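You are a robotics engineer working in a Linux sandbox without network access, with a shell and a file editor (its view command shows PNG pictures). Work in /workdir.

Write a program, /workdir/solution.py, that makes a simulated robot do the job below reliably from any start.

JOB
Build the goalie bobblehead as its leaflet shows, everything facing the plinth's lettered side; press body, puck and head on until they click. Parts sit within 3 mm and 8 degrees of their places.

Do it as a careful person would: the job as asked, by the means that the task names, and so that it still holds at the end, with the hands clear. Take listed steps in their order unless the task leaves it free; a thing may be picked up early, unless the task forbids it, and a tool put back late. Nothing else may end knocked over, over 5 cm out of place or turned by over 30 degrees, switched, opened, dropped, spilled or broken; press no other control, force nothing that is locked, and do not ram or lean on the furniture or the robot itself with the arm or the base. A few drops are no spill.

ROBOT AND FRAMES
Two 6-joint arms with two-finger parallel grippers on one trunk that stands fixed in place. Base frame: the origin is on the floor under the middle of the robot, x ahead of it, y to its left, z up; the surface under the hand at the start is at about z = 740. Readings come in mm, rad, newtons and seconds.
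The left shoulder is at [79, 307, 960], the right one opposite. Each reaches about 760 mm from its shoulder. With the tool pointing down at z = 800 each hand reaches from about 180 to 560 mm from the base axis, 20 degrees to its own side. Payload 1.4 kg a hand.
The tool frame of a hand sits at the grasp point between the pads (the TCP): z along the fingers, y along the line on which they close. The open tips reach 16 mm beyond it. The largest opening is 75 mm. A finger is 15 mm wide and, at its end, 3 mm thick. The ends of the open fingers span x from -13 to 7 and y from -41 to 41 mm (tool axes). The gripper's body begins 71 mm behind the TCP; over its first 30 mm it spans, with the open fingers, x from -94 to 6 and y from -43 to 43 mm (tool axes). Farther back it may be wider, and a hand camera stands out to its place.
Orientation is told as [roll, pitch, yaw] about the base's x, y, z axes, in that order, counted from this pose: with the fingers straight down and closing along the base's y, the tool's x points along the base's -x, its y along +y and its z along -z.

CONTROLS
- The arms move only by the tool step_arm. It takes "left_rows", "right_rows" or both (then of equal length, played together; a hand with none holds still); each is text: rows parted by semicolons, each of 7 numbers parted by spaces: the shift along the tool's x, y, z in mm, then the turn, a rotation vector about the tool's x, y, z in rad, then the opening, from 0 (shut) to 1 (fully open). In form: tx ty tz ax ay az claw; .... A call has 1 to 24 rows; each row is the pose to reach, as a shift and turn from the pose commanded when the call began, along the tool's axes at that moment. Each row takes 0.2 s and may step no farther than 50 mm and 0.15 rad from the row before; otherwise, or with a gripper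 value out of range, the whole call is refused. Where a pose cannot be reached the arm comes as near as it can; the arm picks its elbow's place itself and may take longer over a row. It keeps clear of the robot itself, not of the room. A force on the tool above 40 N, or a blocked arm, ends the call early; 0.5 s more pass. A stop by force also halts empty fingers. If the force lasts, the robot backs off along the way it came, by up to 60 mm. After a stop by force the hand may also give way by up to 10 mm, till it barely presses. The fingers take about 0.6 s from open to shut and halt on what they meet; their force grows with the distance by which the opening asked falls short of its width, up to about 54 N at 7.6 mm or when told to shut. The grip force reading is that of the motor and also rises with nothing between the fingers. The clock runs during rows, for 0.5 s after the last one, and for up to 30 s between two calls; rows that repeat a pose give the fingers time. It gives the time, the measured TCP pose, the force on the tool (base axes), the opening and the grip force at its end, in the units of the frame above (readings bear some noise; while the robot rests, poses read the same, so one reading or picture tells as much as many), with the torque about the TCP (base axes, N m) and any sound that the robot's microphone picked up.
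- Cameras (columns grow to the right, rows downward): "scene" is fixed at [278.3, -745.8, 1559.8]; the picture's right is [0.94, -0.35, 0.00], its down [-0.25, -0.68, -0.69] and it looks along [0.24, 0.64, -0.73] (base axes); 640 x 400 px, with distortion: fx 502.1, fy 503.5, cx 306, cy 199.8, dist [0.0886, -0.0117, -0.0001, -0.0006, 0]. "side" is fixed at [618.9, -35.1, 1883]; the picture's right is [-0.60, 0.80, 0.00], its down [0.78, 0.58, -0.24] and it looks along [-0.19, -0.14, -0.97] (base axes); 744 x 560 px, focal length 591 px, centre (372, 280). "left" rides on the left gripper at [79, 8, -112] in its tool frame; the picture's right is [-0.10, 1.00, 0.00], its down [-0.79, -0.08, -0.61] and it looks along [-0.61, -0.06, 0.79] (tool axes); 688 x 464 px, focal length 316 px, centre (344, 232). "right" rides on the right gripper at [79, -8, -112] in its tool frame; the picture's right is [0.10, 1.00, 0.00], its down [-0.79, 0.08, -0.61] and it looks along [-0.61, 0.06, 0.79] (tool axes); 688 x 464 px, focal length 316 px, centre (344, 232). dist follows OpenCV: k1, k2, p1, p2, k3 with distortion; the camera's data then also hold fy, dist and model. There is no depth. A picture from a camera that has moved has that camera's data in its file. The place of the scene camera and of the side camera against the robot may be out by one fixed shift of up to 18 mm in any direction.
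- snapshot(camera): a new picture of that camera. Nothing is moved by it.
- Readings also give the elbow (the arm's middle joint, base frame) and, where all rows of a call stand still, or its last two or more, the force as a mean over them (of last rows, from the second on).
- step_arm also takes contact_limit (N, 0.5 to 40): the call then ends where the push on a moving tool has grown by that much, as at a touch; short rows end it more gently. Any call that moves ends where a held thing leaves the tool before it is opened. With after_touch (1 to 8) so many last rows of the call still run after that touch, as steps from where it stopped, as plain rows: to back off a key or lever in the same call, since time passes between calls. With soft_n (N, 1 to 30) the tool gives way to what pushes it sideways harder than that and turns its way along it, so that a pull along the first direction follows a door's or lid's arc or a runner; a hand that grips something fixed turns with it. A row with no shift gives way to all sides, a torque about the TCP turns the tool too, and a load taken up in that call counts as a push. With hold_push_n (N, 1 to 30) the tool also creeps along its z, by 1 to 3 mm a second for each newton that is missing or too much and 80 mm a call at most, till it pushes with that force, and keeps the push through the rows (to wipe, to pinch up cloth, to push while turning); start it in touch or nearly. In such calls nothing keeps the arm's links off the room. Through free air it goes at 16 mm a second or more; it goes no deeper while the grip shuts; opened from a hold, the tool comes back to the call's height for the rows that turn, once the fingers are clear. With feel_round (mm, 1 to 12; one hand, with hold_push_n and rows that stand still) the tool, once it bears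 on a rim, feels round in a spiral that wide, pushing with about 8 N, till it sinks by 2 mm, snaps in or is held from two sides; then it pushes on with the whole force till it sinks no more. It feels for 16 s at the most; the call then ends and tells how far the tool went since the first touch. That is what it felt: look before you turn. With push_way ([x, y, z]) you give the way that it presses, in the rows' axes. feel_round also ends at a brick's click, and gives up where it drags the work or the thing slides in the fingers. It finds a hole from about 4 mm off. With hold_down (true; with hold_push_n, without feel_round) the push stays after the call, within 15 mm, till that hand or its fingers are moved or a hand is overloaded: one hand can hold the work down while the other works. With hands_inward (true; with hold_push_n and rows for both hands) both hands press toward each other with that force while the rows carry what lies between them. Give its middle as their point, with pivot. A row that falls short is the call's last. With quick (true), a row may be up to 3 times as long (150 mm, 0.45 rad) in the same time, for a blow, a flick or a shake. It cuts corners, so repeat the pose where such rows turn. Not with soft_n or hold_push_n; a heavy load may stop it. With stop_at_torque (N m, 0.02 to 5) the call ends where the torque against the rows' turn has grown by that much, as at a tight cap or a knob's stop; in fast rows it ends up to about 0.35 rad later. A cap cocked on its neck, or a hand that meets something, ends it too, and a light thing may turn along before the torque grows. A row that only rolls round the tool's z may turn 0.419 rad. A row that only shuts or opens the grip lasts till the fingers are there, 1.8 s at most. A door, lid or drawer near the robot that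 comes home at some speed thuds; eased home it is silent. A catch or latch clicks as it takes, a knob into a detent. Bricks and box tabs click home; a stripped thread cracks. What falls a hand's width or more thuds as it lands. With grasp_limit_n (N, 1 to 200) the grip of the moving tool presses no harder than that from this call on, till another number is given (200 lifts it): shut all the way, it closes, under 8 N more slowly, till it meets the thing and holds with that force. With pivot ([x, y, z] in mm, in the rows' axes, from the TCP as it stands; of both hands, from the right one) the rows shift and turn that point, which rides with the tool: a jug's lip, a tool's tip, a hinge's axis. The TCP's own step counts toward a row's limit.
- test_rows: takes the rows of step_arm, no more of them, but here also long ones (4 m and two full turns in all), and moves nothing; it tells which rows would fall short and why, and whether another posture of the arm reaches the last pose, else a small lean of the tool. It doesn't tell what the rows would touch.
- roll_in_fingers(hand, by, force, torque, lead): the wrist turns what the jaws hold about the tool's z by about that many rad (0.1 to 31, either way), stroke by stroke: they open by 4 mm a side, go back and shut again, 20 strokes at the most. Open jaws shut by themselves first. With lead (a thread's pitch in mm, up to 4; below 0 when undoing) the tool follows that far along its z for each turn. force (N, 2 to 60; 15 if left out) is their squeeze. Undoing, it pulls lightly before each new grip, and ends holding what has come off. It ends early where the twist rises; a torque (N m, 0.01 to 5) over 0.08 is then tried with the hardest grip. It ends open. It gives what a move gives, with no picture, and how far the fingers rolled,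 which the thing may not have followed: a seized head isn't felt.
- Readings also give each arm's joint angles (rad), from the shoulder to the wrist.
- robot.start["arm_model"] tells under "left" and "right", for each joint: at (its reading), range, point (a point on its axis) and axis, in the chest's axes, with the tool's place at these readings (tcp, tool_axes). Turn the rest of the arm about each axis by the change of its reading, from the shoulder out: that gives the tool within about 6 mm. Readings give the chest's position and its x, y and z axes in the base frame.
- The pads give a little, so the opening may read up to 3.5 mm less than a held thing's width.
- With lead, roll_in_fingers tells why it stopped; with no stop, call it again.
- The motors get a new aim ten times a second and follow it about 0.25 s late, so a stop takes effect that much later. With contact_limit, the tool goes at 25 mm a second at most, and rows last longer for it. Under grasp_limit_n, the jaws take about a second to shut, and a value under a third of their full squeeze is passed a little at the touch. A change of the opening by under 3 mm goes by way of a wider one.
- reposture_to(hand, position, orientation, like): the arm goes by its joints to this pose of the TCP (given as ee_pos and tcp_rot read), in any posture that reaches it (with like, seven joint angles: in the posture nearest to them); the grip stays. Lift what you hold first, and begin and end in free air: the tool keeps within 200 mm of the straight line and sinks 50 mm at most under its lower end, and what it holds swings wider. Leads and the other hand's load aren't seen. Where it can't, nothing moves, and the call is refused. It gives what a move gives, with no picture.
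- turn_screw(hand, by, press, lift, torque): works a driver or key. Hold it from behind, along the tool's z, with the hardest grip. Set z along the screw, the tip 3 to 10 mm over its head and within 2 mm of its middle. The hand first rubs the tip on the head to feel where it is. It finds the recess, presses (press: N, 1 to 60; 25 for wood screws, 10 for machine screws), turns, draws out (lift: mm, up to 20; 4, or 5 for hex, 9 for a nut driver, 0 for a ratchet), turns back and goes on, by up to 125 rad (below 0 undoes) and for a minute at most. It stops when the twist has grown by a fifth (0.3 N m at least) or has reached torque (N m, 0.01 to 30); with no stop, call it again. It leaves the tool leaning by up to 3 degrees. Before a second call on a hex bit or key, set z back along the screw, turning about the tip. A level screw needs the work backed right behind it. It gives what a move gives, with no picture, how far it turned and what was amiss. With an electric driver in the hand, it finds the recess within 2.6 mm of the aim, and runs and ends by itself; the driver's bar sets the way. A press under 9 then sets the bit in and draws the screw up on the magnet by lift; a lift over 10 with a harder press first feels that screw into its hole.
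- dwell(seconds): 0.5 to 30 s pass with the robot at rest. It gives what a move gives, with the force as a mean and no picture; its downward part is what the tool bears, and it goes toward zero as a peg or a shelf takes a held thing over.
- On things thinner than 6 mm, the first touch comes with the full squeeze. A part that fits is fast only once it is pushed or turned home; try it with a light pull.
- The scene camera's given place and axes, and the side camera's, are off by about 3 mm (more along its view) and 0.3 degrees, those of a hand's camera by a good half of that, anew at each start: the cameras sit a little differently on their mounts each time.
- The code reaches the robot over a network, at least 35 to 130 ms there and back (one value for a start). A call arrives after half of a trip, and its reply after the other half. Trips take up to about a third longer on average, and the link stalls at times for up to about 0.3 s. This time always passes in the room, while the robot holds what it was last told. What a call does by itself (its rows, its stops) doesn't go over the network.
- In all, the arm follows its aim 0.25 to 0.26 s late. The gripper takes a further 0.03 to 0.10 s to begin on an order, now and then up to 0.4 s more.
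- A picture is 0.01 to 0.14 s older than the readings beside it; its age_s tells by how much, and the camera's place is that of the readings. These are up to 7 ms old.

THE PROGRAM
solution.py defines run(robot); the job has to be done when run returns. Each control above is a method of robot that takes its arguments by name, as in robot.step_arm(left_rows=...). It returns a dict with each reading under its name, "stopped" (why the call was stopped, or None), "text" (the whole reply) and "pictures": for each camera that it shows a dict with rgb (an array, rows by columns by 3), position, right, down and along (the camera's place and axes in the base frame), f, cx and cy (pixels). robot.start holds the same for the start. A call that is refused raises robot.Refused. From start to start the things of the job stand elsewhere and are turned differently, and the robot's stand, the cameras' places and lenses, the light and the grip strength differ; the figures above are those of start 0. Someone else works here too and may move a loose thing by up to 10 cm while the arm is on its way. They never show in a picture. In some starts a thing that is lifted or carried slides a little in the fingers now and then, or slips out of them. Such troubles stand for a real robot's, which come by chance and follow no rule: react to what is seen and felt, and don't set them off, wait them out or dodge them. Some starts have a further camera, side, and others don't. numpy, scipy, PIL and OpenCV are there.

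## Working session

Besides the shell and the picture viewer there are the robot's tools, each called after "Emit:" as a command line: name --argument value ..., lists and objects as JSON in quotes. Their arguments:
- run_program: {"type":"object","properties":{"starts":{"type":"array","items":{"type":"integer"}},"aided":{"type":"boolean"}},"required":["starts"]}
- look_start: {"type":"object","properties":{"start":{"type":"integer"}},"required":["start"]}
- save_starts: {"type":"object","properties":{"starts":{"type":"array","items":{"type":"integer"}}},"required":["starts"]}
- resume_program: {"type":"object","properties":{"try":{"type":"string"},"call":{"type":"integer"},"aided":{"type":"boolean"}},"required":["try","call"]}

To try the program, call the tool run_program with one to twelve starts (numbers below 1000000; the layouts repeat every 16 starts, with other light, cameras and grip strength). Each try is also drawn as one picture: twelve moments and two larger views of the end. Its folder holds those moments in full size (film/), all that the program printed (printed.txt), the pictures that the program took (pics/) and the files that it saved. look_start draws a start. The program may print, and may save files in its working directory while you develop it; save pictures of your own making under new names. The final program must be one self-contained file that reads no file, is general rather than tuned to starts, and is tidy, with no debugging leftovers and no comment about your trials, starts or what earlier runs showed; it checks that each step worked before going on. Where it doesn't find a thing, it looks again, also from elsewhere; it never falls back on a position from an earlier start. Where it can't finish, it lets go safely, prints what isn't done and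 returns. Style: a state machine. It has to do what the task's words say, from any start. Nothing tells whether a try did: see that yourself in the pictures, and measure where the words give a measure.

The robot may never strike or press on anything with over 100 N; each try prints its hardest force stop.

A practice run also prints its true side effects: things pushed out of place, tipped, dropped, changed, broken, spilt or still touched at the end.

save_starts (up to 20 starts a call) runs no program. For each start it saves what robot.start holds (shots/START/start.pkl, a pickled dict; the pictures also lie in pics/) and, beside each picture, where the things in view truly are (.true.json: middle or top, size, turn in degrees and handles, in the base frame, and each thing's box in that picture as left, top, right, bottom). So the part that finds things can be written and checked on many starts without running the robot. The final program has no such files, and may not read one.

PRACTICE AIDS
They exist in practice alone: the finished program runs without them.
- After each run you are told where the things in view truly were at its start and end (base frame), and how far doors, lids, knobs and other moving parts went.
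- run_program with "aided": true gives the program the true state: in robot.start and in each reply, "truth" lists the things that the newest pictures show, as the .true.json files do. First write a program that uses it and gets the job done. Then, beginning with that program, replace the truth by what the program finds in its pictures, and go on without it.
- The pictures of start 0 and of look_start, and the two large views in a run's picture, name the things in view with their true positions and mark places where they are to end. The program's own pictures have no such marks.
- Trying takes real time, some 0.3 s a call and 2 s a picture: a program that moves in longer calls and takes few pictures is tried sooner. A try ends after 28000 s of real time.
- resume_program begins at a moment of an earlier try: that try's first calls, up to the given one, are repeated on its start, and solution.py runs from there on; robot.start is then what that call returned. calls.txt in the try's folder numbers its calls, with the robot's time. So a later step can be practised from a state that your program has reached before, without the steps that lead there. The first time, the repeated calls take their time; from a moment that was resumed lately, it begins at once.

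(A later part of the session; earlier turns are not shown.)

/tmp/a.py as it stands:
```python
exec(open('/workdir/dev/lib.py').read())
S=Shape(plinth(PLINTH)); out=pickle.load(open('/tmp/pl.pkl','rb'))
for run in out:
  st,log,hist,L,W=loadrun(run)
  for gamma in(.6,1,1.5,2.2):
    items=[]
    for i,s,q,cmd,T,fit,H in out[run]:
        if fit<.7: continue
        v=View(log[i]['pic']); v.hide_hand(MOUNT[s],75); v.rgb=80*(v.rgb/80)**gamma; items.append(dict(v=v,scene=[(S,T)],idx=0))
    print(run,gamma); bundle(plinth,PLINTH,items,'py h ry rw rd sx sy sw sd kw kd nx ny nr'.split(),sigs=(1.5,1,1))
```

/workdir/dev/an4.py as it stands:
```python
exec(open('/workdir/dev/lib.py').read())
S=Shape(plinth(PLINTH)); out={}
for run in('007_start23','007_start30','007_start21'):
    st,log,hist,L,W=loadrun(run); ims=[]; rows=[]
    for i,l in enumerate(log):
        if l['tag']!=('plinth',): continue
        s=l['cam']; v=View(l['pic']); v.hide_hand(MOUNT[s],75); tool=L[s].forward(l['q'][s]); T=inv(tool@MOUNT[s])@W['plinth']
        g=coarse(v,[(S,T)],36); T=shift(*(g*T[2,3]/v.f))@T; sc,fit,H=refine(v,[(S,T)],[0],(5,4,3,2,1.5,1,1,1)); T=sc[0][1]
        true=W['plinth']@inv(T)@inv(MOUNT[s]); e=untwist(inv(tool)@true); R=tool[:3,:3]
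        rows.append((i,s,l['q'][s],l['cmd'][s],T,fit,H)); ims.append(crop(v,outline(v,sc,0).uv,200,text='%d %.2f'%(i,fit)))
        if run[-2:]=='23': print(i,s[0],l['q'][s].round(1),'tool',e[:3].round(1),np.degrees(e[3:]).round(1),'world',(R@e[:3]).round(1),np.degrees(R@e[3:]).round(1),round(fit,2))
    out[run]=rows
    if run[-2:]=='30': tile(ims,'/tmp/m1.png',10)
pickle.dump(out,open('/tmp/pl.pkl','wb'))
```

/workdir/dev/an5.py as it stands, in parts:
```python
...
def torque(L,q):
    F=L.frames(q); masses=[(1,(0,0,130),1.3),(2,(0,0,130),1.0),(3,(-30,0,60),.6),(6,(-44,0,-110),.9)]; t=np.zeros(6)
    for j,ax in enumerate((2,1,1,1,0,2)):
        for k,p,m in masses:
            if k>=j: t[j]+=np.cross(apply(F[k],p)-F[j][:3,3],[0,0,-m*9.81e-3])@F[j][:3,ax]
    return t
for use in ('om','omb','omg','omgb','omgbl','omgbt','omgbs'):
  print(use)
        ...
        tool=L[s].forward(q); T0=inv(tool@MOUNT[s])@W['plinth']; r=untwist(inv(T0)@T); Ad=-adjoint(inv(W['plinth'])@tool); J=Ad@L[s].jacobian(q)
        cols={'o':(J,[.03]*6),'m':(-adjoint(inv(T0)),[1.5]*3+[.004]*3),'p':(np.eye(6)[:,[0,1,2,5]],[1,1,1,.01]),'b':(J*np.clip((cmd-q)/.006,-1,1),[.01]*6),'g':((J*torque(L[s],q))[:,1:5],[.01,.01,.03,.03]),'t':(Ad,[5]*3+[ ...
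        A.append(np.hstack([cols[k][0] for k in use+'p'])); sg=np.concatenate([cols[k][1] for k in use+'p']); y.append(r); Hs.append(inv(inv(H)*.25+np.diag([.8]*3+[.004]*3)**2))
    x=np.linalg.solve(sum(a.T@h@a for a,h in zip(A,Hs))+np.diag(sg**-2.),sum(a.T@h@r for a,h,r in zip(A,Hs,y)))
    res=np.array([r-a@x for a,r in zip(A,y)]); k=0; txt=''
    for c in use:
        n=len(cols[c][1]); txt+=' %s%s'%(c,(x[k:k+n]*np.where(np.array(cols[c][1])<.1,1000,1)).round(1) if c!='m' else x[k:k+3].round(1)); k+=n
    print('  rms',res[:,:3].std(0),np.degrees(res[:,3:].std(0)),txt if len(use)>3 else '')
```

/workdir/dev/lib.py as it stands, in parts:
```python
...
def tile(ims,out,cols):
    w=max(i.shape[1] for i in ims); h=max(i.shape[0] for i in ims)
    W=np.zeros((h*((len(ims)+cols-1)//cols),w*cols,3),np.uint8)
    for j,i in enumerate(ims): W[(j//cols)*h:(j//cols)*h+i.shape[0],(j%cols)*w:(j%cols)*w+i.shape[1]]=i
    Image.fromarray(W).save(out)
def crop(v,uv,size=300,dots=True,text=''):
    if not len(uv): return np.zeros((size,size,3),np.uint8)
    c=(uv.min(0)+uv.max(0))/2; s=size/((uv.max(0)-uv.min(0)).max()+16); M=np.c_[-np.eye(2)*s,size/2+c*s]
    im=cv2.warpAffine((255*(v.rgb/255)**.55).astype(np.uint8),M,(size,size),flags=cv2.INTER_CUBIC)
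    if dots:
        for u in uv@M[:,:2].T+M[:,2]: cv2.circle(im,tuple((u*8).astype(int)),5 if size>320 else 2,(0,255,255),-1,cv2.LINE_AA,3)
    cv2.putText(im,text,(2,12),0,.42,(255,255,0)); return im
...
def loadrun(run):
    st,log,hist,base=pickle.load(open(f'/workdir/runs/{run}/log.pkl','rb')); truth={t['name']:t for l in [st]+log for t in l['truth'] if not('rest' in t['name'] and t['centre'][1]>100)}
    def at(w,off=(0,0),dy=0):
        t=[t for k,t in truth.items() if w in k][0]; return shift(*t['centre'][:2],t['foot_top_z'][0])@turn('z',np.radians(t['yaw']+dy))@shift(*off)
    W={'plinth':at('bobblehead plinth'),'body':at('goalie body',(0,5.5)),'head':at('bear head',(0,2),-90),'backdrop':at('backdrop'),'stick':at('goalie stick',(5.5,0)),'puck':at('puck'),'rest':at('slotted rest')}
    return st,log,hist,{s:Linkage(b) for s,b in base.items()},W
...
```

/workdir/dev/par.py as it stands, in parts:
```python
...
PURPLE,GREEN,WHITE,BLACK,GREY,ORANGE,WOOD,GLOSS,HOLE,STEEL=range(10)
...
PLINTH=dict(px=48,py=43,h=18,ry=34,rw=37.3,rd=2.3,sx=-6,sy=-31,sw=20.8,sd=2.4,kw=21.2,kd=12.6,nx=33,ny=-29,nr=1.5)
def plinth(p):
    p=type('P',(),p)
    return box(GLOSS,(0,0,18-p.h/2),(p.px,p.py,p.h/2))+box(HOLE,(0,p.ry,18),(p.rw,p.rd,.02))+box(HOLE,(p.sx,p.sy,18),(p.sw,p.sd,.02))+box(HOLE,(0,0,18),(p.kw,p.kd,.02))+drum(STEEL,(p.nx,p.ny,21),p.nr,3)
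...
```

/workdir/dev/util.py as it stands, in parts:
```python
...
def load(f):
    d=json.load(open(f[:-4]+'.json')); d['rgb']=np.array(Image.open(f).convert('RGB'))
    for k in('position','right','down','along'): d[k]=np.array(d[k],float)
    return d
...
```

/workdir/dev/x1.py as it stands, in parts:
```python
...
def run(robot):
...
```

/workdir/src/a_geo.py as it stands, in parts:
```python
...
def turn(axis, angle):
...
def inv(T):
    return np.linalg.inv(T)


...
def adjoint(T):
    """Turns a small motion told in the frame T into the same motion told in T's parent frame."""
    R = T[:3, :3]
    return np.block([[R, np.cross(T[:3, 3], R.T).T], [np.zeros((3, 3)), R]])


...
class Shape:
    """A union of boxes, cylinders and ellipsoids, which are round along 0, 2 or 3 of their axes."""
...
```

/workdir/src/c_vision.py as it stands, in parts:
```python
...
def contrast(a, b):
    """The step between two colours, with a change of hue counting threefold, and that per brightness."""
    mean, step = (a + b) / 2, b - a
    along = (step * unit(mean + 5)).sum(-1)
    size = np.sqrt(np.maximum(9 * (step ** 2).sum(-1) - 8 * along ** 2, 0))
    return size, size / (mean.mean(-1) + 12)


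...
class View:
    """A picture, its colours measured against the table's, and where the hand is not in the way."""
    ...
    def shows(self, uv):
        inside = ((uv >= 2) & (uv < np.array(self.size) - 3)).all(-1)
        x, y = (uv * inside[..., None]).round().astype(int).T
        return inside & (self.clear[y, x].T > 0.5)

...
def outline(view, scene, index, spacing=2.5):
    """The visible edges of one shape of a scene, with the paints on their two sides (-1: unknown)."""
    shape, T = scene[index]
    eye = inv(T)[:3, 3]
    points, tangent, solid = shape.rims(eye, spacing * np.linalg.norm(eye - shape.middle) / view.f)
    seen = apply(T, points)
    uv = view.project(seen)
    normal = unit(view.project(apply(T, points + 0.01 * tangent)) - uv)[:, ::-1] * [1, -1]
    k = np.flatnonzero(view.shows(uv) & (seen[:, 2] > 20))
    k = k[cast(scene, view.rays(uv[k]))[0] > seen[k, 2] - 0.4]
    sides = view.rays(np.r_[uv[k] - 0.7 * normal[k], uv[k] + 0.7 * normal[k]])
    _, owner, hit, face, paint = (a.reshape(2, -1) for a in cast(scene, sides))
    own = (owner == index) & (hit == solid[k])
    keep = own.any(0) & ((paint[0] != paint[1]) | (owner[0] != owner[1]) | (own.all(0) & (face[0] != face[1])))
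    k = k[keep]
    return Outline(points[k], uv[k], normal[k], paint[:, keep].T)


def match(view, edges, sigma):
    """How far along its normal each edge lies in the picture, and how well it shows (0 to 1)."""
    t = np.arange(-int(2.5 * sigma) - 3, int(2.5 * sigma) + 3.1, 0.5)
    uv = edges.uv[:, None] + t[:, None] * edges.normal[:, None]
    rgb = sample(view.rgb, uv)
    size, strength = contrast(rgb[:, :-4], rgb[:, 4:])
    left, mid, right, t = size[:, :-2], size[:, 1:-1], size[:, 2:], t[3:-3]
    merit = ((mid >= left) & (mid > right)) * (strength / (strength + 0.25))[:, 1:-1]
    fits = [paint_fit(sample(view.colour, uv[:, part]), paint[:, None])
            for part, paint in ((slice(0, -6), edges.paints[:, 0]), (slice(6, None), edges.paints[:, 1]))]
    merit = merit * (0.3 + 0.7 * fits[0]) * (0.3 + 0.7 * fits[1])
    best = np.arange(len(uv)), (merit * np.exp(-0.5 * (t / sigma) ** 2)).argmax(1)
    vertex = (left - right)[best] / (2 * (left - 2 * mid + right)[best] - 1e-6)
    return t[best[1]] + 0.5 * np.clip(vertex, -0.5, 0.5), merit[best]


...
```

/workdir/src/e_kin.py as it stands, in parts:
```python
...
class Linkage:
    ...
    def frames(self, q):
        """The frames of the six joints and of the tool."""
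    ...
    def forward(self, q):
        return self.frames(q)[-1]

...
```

```bash
cd /workdir; sed -i 's/^PLINTH=.*/PLINTH=dict(px=48,py=43,h=18,ry=34,rw=37.45,rd=2.9,sx=-6,sy=-31,sw=21.35,sd=3.1,kw=21.2,kd=13.05,nx=33,ny=-29,nr=1.35)/' dev/par.py
python3 - <<'E'
s=open('/workdir/src/c_vision.py').read()
s=s.replace("    k = np.flatnonzero(view.shows(uv) & (seen[:, 2] > 20))\n","    mirrored = (shape.paint[solid] == GLOSS) & (points[:, 2] < 3)\n    k = np.flatnonzero(view.shows(uv) & (seen[:, 2] > 20) & ~mirrored)\n")
s=s.replace("""    size, strength = contrast(rgb[:, :-4], rgb[:, 4:])
""","""    strength, size = contrast(rgb[:, :-4], rgb[:, 4:])[1], contrast(rgb[:, :-4] ** 1.5, rgb[:, 4:] ** 1.5)[0]
""")
open('/workdir/src/c_vision.py','w').write(s)
s=open('/workdir/dev/an5.py').read()
s=s.replace("('om','omb','omg','omgb','omgbl','omgbt','omgbs')","('om','omgb','omgbf','omgbl','omgbk')").replace("'t':(Ad,","'f':(np.r_[T0[2,:3]*T0[2,3],0,0,0][:,None],[.02]),'k':(np.hstack([-adjoint(inv(W['plinth'])@F) for F in L[s].frames(q)[:6]]),([2]*3+[.02]*3)*6),'t':(Ad,").replace("if c!='m' else x[k:k+3].round(1)); k+=n","if c!='m' else x[k:k+3].round(1)) if c not in 'kl' else ''; k+=n")
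open('/workdir/dev/an5.py','w').write(s)
E
sed -i "s/if run\[-2:\]=='23': print/if 0: print/" dev/an4.py; python3 dev/an4.py; python3 dev/an5.py
```

```text
om
  rms [1.43 1.8  1.31] [0.81 0.61 0.29] 
  rms [2.1  2.36 1.62] [0.55 0.43 0.63] 
  rms [1.53 1.5  1.45] [0.98 0.64 0.35] 
omgb
  rms [1.05 1.78 0.86] [0.69 0.53 0.34]  o[-18.1  35.5 -15.7  25.7 -25.3 -11.2] m[-1.6 -1.   2.2] g[ -1.8  -0.8   5.9 -28.8] b[-2.6 -2.3 -0.6 -0.3 -0.9 -2.4]
  rms [1.8  2.25 1.28] [0.48 0.41 0.59]  o[ -5.1  26.4 -11.8  28.5   1.4 -43.3] m[-0.9  1.7 -1.1] g[ -0.8  -0.4   6.2 -18.2] b[-1.6 -2.3 -0.8 -0.8  2.  -5.4]
  rms [1.33 1.32 1.27] [0.9  0.57 0.37]  o[ -4.4  18.5 -17.6  34.5   5.1  -5. ] m[-2.1 -2.1  2.9] g[-1.2  1.4  7.5 -5.7] b[-2.1 -2.4 -1.6 -3.5 -0.2 -2.9]
omgbf
  rms [0.99 1.74 0.88] [0.69 0.52 0.34]  o[-18.3  34.8 -17.2  27.9 -25.4 -11.6] m[-1.5 -1.4 -0.2] g[ -1.8  -0.9   6.5 -27.3] b[-2.5 -2.2 -0.5 -0.6 -0.9 -2.4] f[-12.2]
  rms [1.67 2.24 1.28] [0.49 0.41 0.59]  o[ -5.1  26.  -12.1  28.5   1.3 -43.8] m[-1.   1.4 -3.7] g[ -0.8  -0.4   7.  -17.2] b[-1.4 -2.3 -0.8 -0.8  2.1 -5.4] f[-12.3]
  rms [1.21 1.32 1.21] [0.9  0.57 0.37]  o[ -4.2  17.3 -18.5  34.5   5.2  -5.5] m[-2.2 -2.4 -1.1] g[-1.1  1.5  9.4 -3.3] b[-2.1 -2.3 -1.3 -3.   0.2 -2.9] f[-18.4]
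omgbl
  rms [0.91 1.65 0.89] [0.63 0.51 0.36]  o[  4.2  17.5  23.3   1.7 -24.5 -12. ] m[-1.4 -0.5  1.6] g[ -1.7  -7.8  14.1 -30.2] b[-3.  -2.1 -0.1 -0.4 -0.9 -2.1]
  rms [1.64 2.15 1.2 ] [0.48 0.4  0.52]  o[ 14.8   2.   24.3   4.7  -6.6 -43. ] m[-0.9  0.8 -0.3] g[ 1.2 -6.7 17.1 16.2] b[-2.2 -2.1  0.3 -0.4  1.1 -4.3]
  rms [1.08 1.5  1.07] [0.84 0.5  0.33]  o[  2.5 -44.8  12.7  16.1  -3.5  -3.3] m[-2.1 -2.8  3.3] g[ 3.5 -6.2 20.3  2.1] b[-2.8 -1.6 -0.9 -2.5 -0.4 -0.9]
omgbk
  rms [0.67 1.58 0.67] [0.65 0.52 0.31]  o[ -7.8  16.7 -13.3  11.2 -16.9  -8.4] m[-0.7  0.1  0.5] g[ -1.7   1.8  10.4 -28.2] b[-2.  -1.9 -0.6 -0.5 -1.5 -2.1]
  rms [1.79 2.14 1.21] [0.45 0.42 0.43]  o[ -4.3   0.6   9.1  23.1  11.8 -21.7] m[-0.4  0.6 -0.2] g[  0.1  -1.1   9.1 -20.5] b[-1.3 -2.  -0.7 -0.2  2.5 -2.6]
  rms [1.02 1.16 1.2 ] [0.88 0.53 0.24]  o[-6.8 -2.9  4.4 24.1 11.2 -0.8] m[-1.1 -0.5  0.8] g[ 0.   1.  16.2 -5.9] b[-1.7 -1.7 -1.  -2.9  0.6 -3. ]
```

```bash
cd /workdir; sed -e "s/for use in .*/for use in ('omgb',):/" dev/an5.py > /tmp/a.py; cat >> /tmp/a.py <<'E'
    if run[-2:]!='23':
      for (i,s,q,cmd,T,fit,H),r in zip([r for r in rows if r[1]=='right' and r[5]>=.65],res):
        tool=L[s].forward(q); e=-adjoint(inv(tool)@W['plinth'])@r; R=(turn('z',-q[0])@tool)[:3,:3]
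        print(i,q,'arm',(R@e[:3]).round(1),np.degrees(R@e[3:]).round(1),'sd',np.degrees(np.sqrt(np.diag(inv(H))[3:])*.3).round(2),round(fit,2))
E
python3 /tmp/a.py
```

```text
omgb
  rms [1.05 1.78 0.86] [0.69 0.53 0.34]  o[-18.1  35.5 -15.7  25.7 -25.3 -11.2] m[-1.6 -1.   2.2] g[ -1.8  -0.8   5.9 -28.8] b[-2.6 -2.3 -0.6 -0.3 -0.9 -2.4]
  rms [1.8  2.25 1.28] [0.48 0.41 0.59]  o[ -5.1  26.4 -11.8  28.5   1.4 -43.3] m[-0.9  1.7 -1.1] g[ -0.8  -0.4   6.2 -18.2] b[-1.6 -2.3 -0.8 -0.8  2.  -5.4]
5 [ 0.02  0.35  2.07  0.28 -0.67 -0.08] arm [-0.1  1.7  1.4] [-0.4 -0.  -0.3] sd [0.05 0.06 0.06] 0.95
6 [ 0.22  0.42  2.29 -0.4  -0.53 -0.69] arm [-0.2 -0.1  1.3] [-0.3  0.   0. ] sd [0.03 0.03 0.04] 0.95
7 [ 0.42  0.02  2.44 -0.11  0.03 -0.09] arm [-0.2  1.2 -1. ] [-0.  -0.1 -0. ] sd [0.06 0.06 0.07] 0.82
8 [ 0.84  0.35  2.31 -0.19  0.81 -0.01] arm [ 1.1 -3.6 -2.3] [-0.2  0.2  0.5] sd [0.04 0.05 0.06] 0.91
9 [0.76 0.67 1.51 0.68 0.66 0.19] arm [ 1.1 -1.4 -2.4] [-0.4  0.6 -0.2] sd [0.04 0.08 0.06] 0.98
10 [0.51 0.5  1.88 0.16 0.3  0.91] arm [ 1.7  0.3 -0.2] [-0.4  0.2 -0.2] sd [0.03 0.04 0.04] 0.98
11 [ 0.27  0.6   1.34  0.98 -0.1   0.87] arm [1.2 2.1 2. ] [-0.6  0.5 -0.1] sd [0.1  0.16 0.06] 0.9
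12 [ 0.33  0.66  1.49  0.7  -0.01  1.86] arm [-0.5 -0.9  0.5] [-0.2 -0.5 -0.3] sd [0.23 0.1  0.03] 0.89
13 [0.49 1.07 0.64 1.47 0.24 2.01] arm [ 2.2 -2.5 -0.5] [ 0.1  0.3 -0.7] sd [0.12 0.06 0.04] 0.94
14 [0.56 0.89 0.86 1.44 0.43 0.92] arm [ 1.6  0.4 -1.3] [-0.2  0.4 -0.2] sd [0.08 0.11 0.05] 0.92
15 [0.75 0.88 1.28 0.88 0.88 1.69] arm [-4.8  9.5  3. ] [ 0.1 -1.3  1.7] sd [0.04 0.04 0.05] 0.82
16 [0.95 0.5  1.99 0.41 0.94 1.92] arm [-7.5  5.7 -3.4] [-1.1 -0.5  1.6] sd [0.05 0.05 0.11] 0.81
17 [ 0.15  0.16  2.31 -0.11 -0.39  1.04] arm [0.5 2.7 1.3] [-0.6 -0.4 -0. ] sd [0.05 0.08 0.06] 0.93
18 [ 0.35  0.67  1.53  0.58 -0.26 -0.09] arm [ 0.6 -0.9  1.3] [-0.   0.6 -0.1] sd [0.05 0.05 0.03] 0.89
19 [ 0.54  1.09  0.84  1.23 -0.02 -0.51] arm [ 1.7 -1.2  0.1] [-0.6  0.4 -0.5] sd [0.1  0.08 0.03] 0.78
20 [ 0.48  0.79  1.04  1.43  0.05 -1.6 ] arm [-0.6  0.5 -0.2] [ 0.4 -0.3 -0. ] sd [0.21 0.15 0.04] 0.93
21 [ 0.63  0.55  1.68  0.45  0.21 -1.25] arm [-0.4 -2.9 -1.1] [0.6 0.7 0.1] sd [0.17 0.1  0.03] 0.87
22 [ 0.33  0.42  1.97  0.2  -0.41 -1.7 ] arm [ 0.4 -0.9 -0.9] [0.3 0.4 0.2] sd [0.08 0.05 0.04] 0.97
23 [-0.01  0.38  2.16 -0.02 -0.88 -1.95] arm [-1.1  2.9  0.1] [ 0.1 -0.3 -0.5] sd [0.08 0.05 0.05] 0.77
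24 [ 0.14  0.69  1.55  0.91 -0.78 -1.47] arm [0.9 0.4 2. ] [ 0.   0.4 -0.4] sd [0.05 0.03 0.03] 0.87
  rms [1.33 1.32 1.27] [0.9  0.57 0.37]  o[ -4.4  18.5 -17.6  34.5   5.1  -5. ] m[-2.1 -2.1  2.9] g[-1.2  1.4  7.5 -5.7] b[-2.1 -2.4 -1.6 -3.5 -0.2 -2.9]
5 [-0.27  0.49  2.02  0.28 -0.84 -0.36] arm [0.2 2.4 0.9] [-0.   0.3 -0.3] sd [0.04 0.04 0.06] 0.93
6 [ 0.07  0.57  1.81  0.24 -0.57  0.41] arm [ 2.6 -0.2  2.1] [-0.4  0.8 -0.3] sd [0.04 0.06 0.03] 0.87
7 [ 0.25  0.56  1.44  0.92 -0.21  0.01] arm [ 1.3 -0.4  1.7] [-0.2  0.8  0.1] sd [0.09 0.11 0.05] 0.86
8 [ 0.49  0.88  0.98  1.3   0.21 -0.57] arm [ 3.6 -0.9 -0.4] [0.  1.3 0. ] sd [0.17 0.16 0.05] 0.89
9 [ 0.42  0.74  1.21  1.12  0.03 -1.59] arm [-1.7 -2.1 -1.4] [ 0.6 -0.8 -0.1] sd [0.18 0.13 0.05] 0.9
10 [ 0.37  0.56  1.88  0.35 -0.23 -1.04] arm [-0.3 -1.2 -0.1] [-0.2  0.2 -0.1] sd [0.04 0.03 0.02] 0.85
11 [ 0.01  0.7   1.71  0.66 -0.89 -1.75] arm [-0.7  0.6 -0.4] [ 0.2  0.5 -0.2] sd [0.04 0.02 0.03] 0.86
12 [-0.08  0.7   1.44  1.11 -0.79 -0.94] arm [0.9 1.4 1.5] [-0.1  0.3 -0.2] sd [0.06 0.05 0.05] 0.94
13 [ 0.06  0.02  2.52 -0.15 -0.52 -0.29] arm [0.4 0.7 1.2] [-0.1 -0.3 -0.3] sd [0.04 0.05 0.06] 0.95
14 [ 0.49  0.28  2.44 -0.35  0.26 -0.35] arm [ 0.6 -0.4 -0.5] [-0.4  0.  -0. ] sd [0.04 0.04 0.05] 0.98
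15 [0.4  0.08 2.18 0.28 0.12 0.35] arm [1.6 1.9 0.1] [-0.4  0.2 -0.1] sd [0.05 0.08 0.07] 0.94
16 [0.55 0.5  1.63 0.71 0.49 0.6 ] arm [ 1.8 -0.4 -1.8] [-0.4  0.8 -0.5] sd [0.05 0.08 0.05] 0.97
17 [0.78 0.33 2.23 0.1  0.81 0.27] arm [ 0.4 -1.3 -1.3] [-0.3  0.5  0.2] sd [0.04 0.06 0.08] 0.95
18 [ 0.53  0.32  2.36 -0.33  0.4   1.06] arm [1.4 1.  1.7] [ 0.   0.6 -0.1] sd [0.03 0.04 0.05] 0.94
19 [ 0.49  0.42  2.69 -0.87  0.44  1.73] arm [ 0.9 -0.1  1.7] [0.  0.6 0.1] sd [0.03 0.04 0.05] 0.9
20 [ 0.16  0.11  2.78 -0.6  -0.05  0.8 ] arm [-3.   1.1 -5.1] [-0.2 -1.7  0.2] sd [0.04 0.06 0.08] 0.75
21 [ 0.28  0.23  2.09  0.3  -0.06  1.29] arm [ 2.1 -1.2 -0.7] [-0.4  0.4 -0.3] sd [0.07 0.09 0.05] 0.96
22 [ 0.2   0.69  1.37  0.99 -0.08  1.88] arm [ 3.5 -0.9 -0.4] [ 0.3  1.3 -0.1] sd [0.19 0.11 0.03] 0.97
23 [0.49 0.99 0.88 1.42 0.54 1.41] arm [-7.3  3.   2.5] [ 0.6 -3.   1.1] sd [0.07 0.07 0.04] 0.66
24 [0.75 0.41 2.12 0.3  0.81 1.66] arm [-5.5  3.3 -2.7] [-0.7 -1.   0.8] sd [0.04 0.04 0.08] 0.74
```

```bash
cd /workdir; python3 - <<'E'
s=open('/tmp/a.py').read()
s=s.replace("('omgb',)","('omb','ombh','ombgh','ombghf')").replace("'t':(Ad,","'h':((J*np.tanh(torque(L[s],q)/.12))[:,3:5],[.03]*2),'t':(Ad,")
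s=s.replace("    x=np.linalg.solve(sum(a.T@h@a for a,h in zip(A,Hs))+np.diag(sg**-2.),sum(a.T@h@r for a,h,r in zip(A,Hs,y)))","""    wt=np.ones(len(A))
    for _ in range(8):
        x=np.linalg.solve(sum(w*a.T@h@a for a,h,w in zip(A,Hs,wt))+np.diag(sg**-2.),sum(w*a.T@h@r for a,h,r,w in zip(A,Hs,y,wt))); wt=np.array([1/(1+(r-a@x)@h@(r-a@x)/8) for a,h,r in zip(A,Hs,y)])""")
s=s.replace("res[:,:3].std(0),np.degrees(res[:,3:].std(0))","1.48*np.median(abs(res[:,:3]),0),np.degrees(1.48*np.median(abs(res[:,3:]),0))").replace("if run[-2:]!='23':","if use=='ombghf':").replace("        print(i,q,","        if np.abs(e[:3]).max()>2.2: print(i,q,torque(L[s],q),")
open('/tmp/a.py','w').write(s)
E
python3 /tmp/a.py
```

```text
omb
  rms [0.57 1.08 0.98] [0.16 0.4  0.19] 
  rms [1.04 1.47 0.95] [0.43 0.37 0.25] 
  rms [0.77 1.03 0.85] [0.28 0.3  0.12] 
ombh
  rms [0.78 0.71 0.82] [0.26 0.21 0.23]  o[-23.1  14.1 -12.3  28.8 -29.7 -22.5] m[-0.3  0.2  2.9] b[-3.5 -0.9  0.  -1.5 -2.2 -2. ] h[ 5.1 -4.4]
  rms [0.89 1.19 0.8 ] [0.37 0.36 0.18]  o[ -7.7  14.3 -14.   25.8  -0.3 -47. ] m[ 0.4  0.4 -0. ] b[-3.5 -2.2  0.3 -2.1  0.  -3.9] h[13.8 -4.8]
  rms [0.72 0.94 0.79] [0.34 0.29 0.15]  o[ -7.2  11.1 -11.5  35.    1.7  -6.2] m[-0.2 -0.8  2. ] b[-3.7 -2.6 -1.7 -3.1 -0.8 -1. ] h[ 9.3 -2.9]
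ombgh
  rms [0.66 0.81 0.72] [0.35 0.22 0.24]  o[-23.5  25.6 -18.5  27.9 -30.2 -22.6] m[-0.3  0.   3.1] b[-3.3 -1.1 -0.5 -1.  -2.4 -2. ] g[ -1.1   0.6   1.3 -12.8] h[ 3.9 -2.6]
  rms [0.92 0.66 0.91] [0.28 0.35 0.19]  o[ -7.8  18.3 -18.   28.8  -0.5 -47.3] m[ 0.4 -0.1  0.4] b[-3.4 -2.3 -0.5 -0.7  0.3 -3.5] g[ -0.1  -0.2  11.  -16.9] h[ 6.6 -0.6]
  rms [0.92 0.78 0.94] [0.42 0.28 0.21]  o[ -7.1  19.6 -17.6  32.9   3.1  -5.3] m[-0.1 -0.9  2. ] b[-3.5 -1.9 -1.2 -1.7 -0.8 -1.5] g[ -0.6   0.7   4.7 -24.2] h[6.2 2.3]
ombghf
  rms [0.47 0.58 0.58] [0.36 0.24 0.22]  o[-23.9  23.4 -19.5  30.6 -30.6 -23.6] m[-0.2 -0.6  0.5] b[-3.2 -1.  -0.4 -1.3 -2.5 -2.1] g[ -1.    0.4   2.  -14.7] h[ 4.3 -1.3] f[-13.9]
11 [0.88 1.01 1.18 1.44 0.93 1.66] [ 0.   11.05  4.18 -0.45 -0.35  0.  ] arm [-4.6  4.9  1. ] [-1.5 -1.7  0.9] sd [0.03 0.03 0.04] 0.67
12 [0.9  1.04 0.85 1.47 0.51 0.95] [ 0.   11.86  4.82 -0.15 -0.24  0.  ] arm [-7.6  9.1  3.1] [-1.4 -2.2  1.4] sd [0.08 0.08 0.07] 0.72
13 [0.72 0.62 1.34 1.17 0.2  0.36] [ 0.    9.85  5.14  0.2  -0.1  -0.  ] arm [ 2.4  1.5 -0.7] [-0.4  0.7 -0.2] sd [0.09 0.16 0.07] 0.92
18 [ 0.64  0.55  1.6   1.19  0.04 -1.78] [ 0.    8.82  4.57 -0.13 -0.02 -0.  ] arm [ 7.5 -0.2  2. ] [-1.5  1.6  0.1] sd [0.16 0.2  0.04] 0.69
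23 [1.03 0.48 2.   0.8  0.85 1.93] [ 0.    7.65  3.93 -0.   -0.37 -0.  ] arm [-5.   4.5 -2.6] [-1.3 -1.1  0.4] sd [0.04 0.04 0.06] 0.77
  rms [0.86 0.73 0.92] [0.29 0.35 0.19]  o[ -7.8  17.5 -17.8  28.8  -0.6 -47.4] m[ 0.4 -0.2 -0.3] b[-3.3 -2.3 -0.5 -0.7  0.3 -3.5] g[ -0.1  -0.3  11.4 -15.6] h[ 6.7 -0.7] f[-4.1]
8 [ 0.84  0.35  2.31 -0.19  0.81 -0.01] [ 0.    7.08  4.29  0.98 -0.28  0.  ] arm [-0.6 -2.6 -1.7] [-0.2 -0.1  0.6] sd [0.04 0.05 0.06] 0.91
9 [0.76 0.67 1.51 0.68 0.66 0.19] [ 0.   10.24  5.22  0.56 -0.29 -0.  ] arm [ 0.8 -0.8 -2.1] [-0.4  0.4 -0.1] sd [0.04 0.08 0.06] 0.98
14 [0.56 0.89 0.86 1.44 0.43 0.92] [ 0.   11.38  5.08  0.1  -0.21 -0.  ] arm [ 1.4  1.7 -0.6] [-0.4  0.3 -0.1] sd [0.08 0.11 0.05] 0.92
15 [0.75 0.88 1.28 0.88 0.88 1.69] [ 0.   11.27  5.    0.31 -0.38 -0.  ] arm [-5.8 12.6  2.9] [-0.  -1.6  2.1] sd [0.04 0.04 0.05] 0.82
16 [0.95 0.5  1.99 0.41 0.94 1.92] [ 0.    8.27  4.37  0.48 -0.39 -0.  ] arm [-9.4  8.8 -4.3] [-1.3 -0.8  2. ] sd [0.05 0.05 0.11] 0.81
  rms [0.77 0.9  0.87] [0.45 0.26 0.2 ]  o[ -7.   17.6 -17.8  33.    3.2  -5.4] m[-0.1 -1.2 -0.2] b[-3.4 -1.9 -0.9 -1.3 -0.5 -1.6] g[ -0.5   0.7   6.6 -22.5] h[6.  2.5] f[-11.6]
8 [ 0.49  0.88  0.98  1.3   0.21 -0.57] [ 0.   11.38  5.13  0.15 -0.1   0.  ] arm [ 4.3 -0.9  1.2] [0.2 0.9 0. ] sd [0.17 0.16 0.05] 0.89
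20 [ 0.16  0.11  2.78 -0.6  -0.05  0.8 ] [0.   4.46 3.59 1.25 0.02 0.  ] arm [-3.9  0.5 -6. ] [ 0.1 -2.3  0.2] sd [0.04 0.06 0.08] 0.75
23 [0.49 0.99 0.88 1.42 0.54 1.41] [ 0.   11.75  4.94 -0.04 -0.25  0.  ] arm [-10.    4.2   4.2] [ 0.5 -3.5  1.4] sd [0.07 0.07 0.04] 0.66
24 [0.75 0.41 2.12 0.3  0.81 1.66] [ 0.    7.57  4.32  0.58 -0.34 -0.  ] arm [-7.2  5.2 -3.4] [-0.8 -1.4  1.2] sd [0.04 0.04 0.08] 0.74
```

```bash
cd /workdir; cat > /tmp/b.py <<'E'
exec(open('/workdir/dev/lib.py').read())
S=Shape(plinth(PLINTH)); out=pickle.load(open('/tmp/pl.pkl','rb')); ims=[]
for run,ids in(('007_start30',(15,16)),('007_start21',(20,23,24)),('007_start23',(11,12,18))):
    st,log,hist,L,W=loadrun(run)
    for i,s,q,cmd,T,fit,H in out[run]:
        if i in ids: v=View(log[i]['pic']); ims.append(crop(v,outline(v,[(S,T)],0).uv,420,text='%d %.0f'%(i,T[2,3])))
tile(ims,'/tmp/m1.png',4)
E
python3 /tmp/b.py
```

```text
(no output)
```

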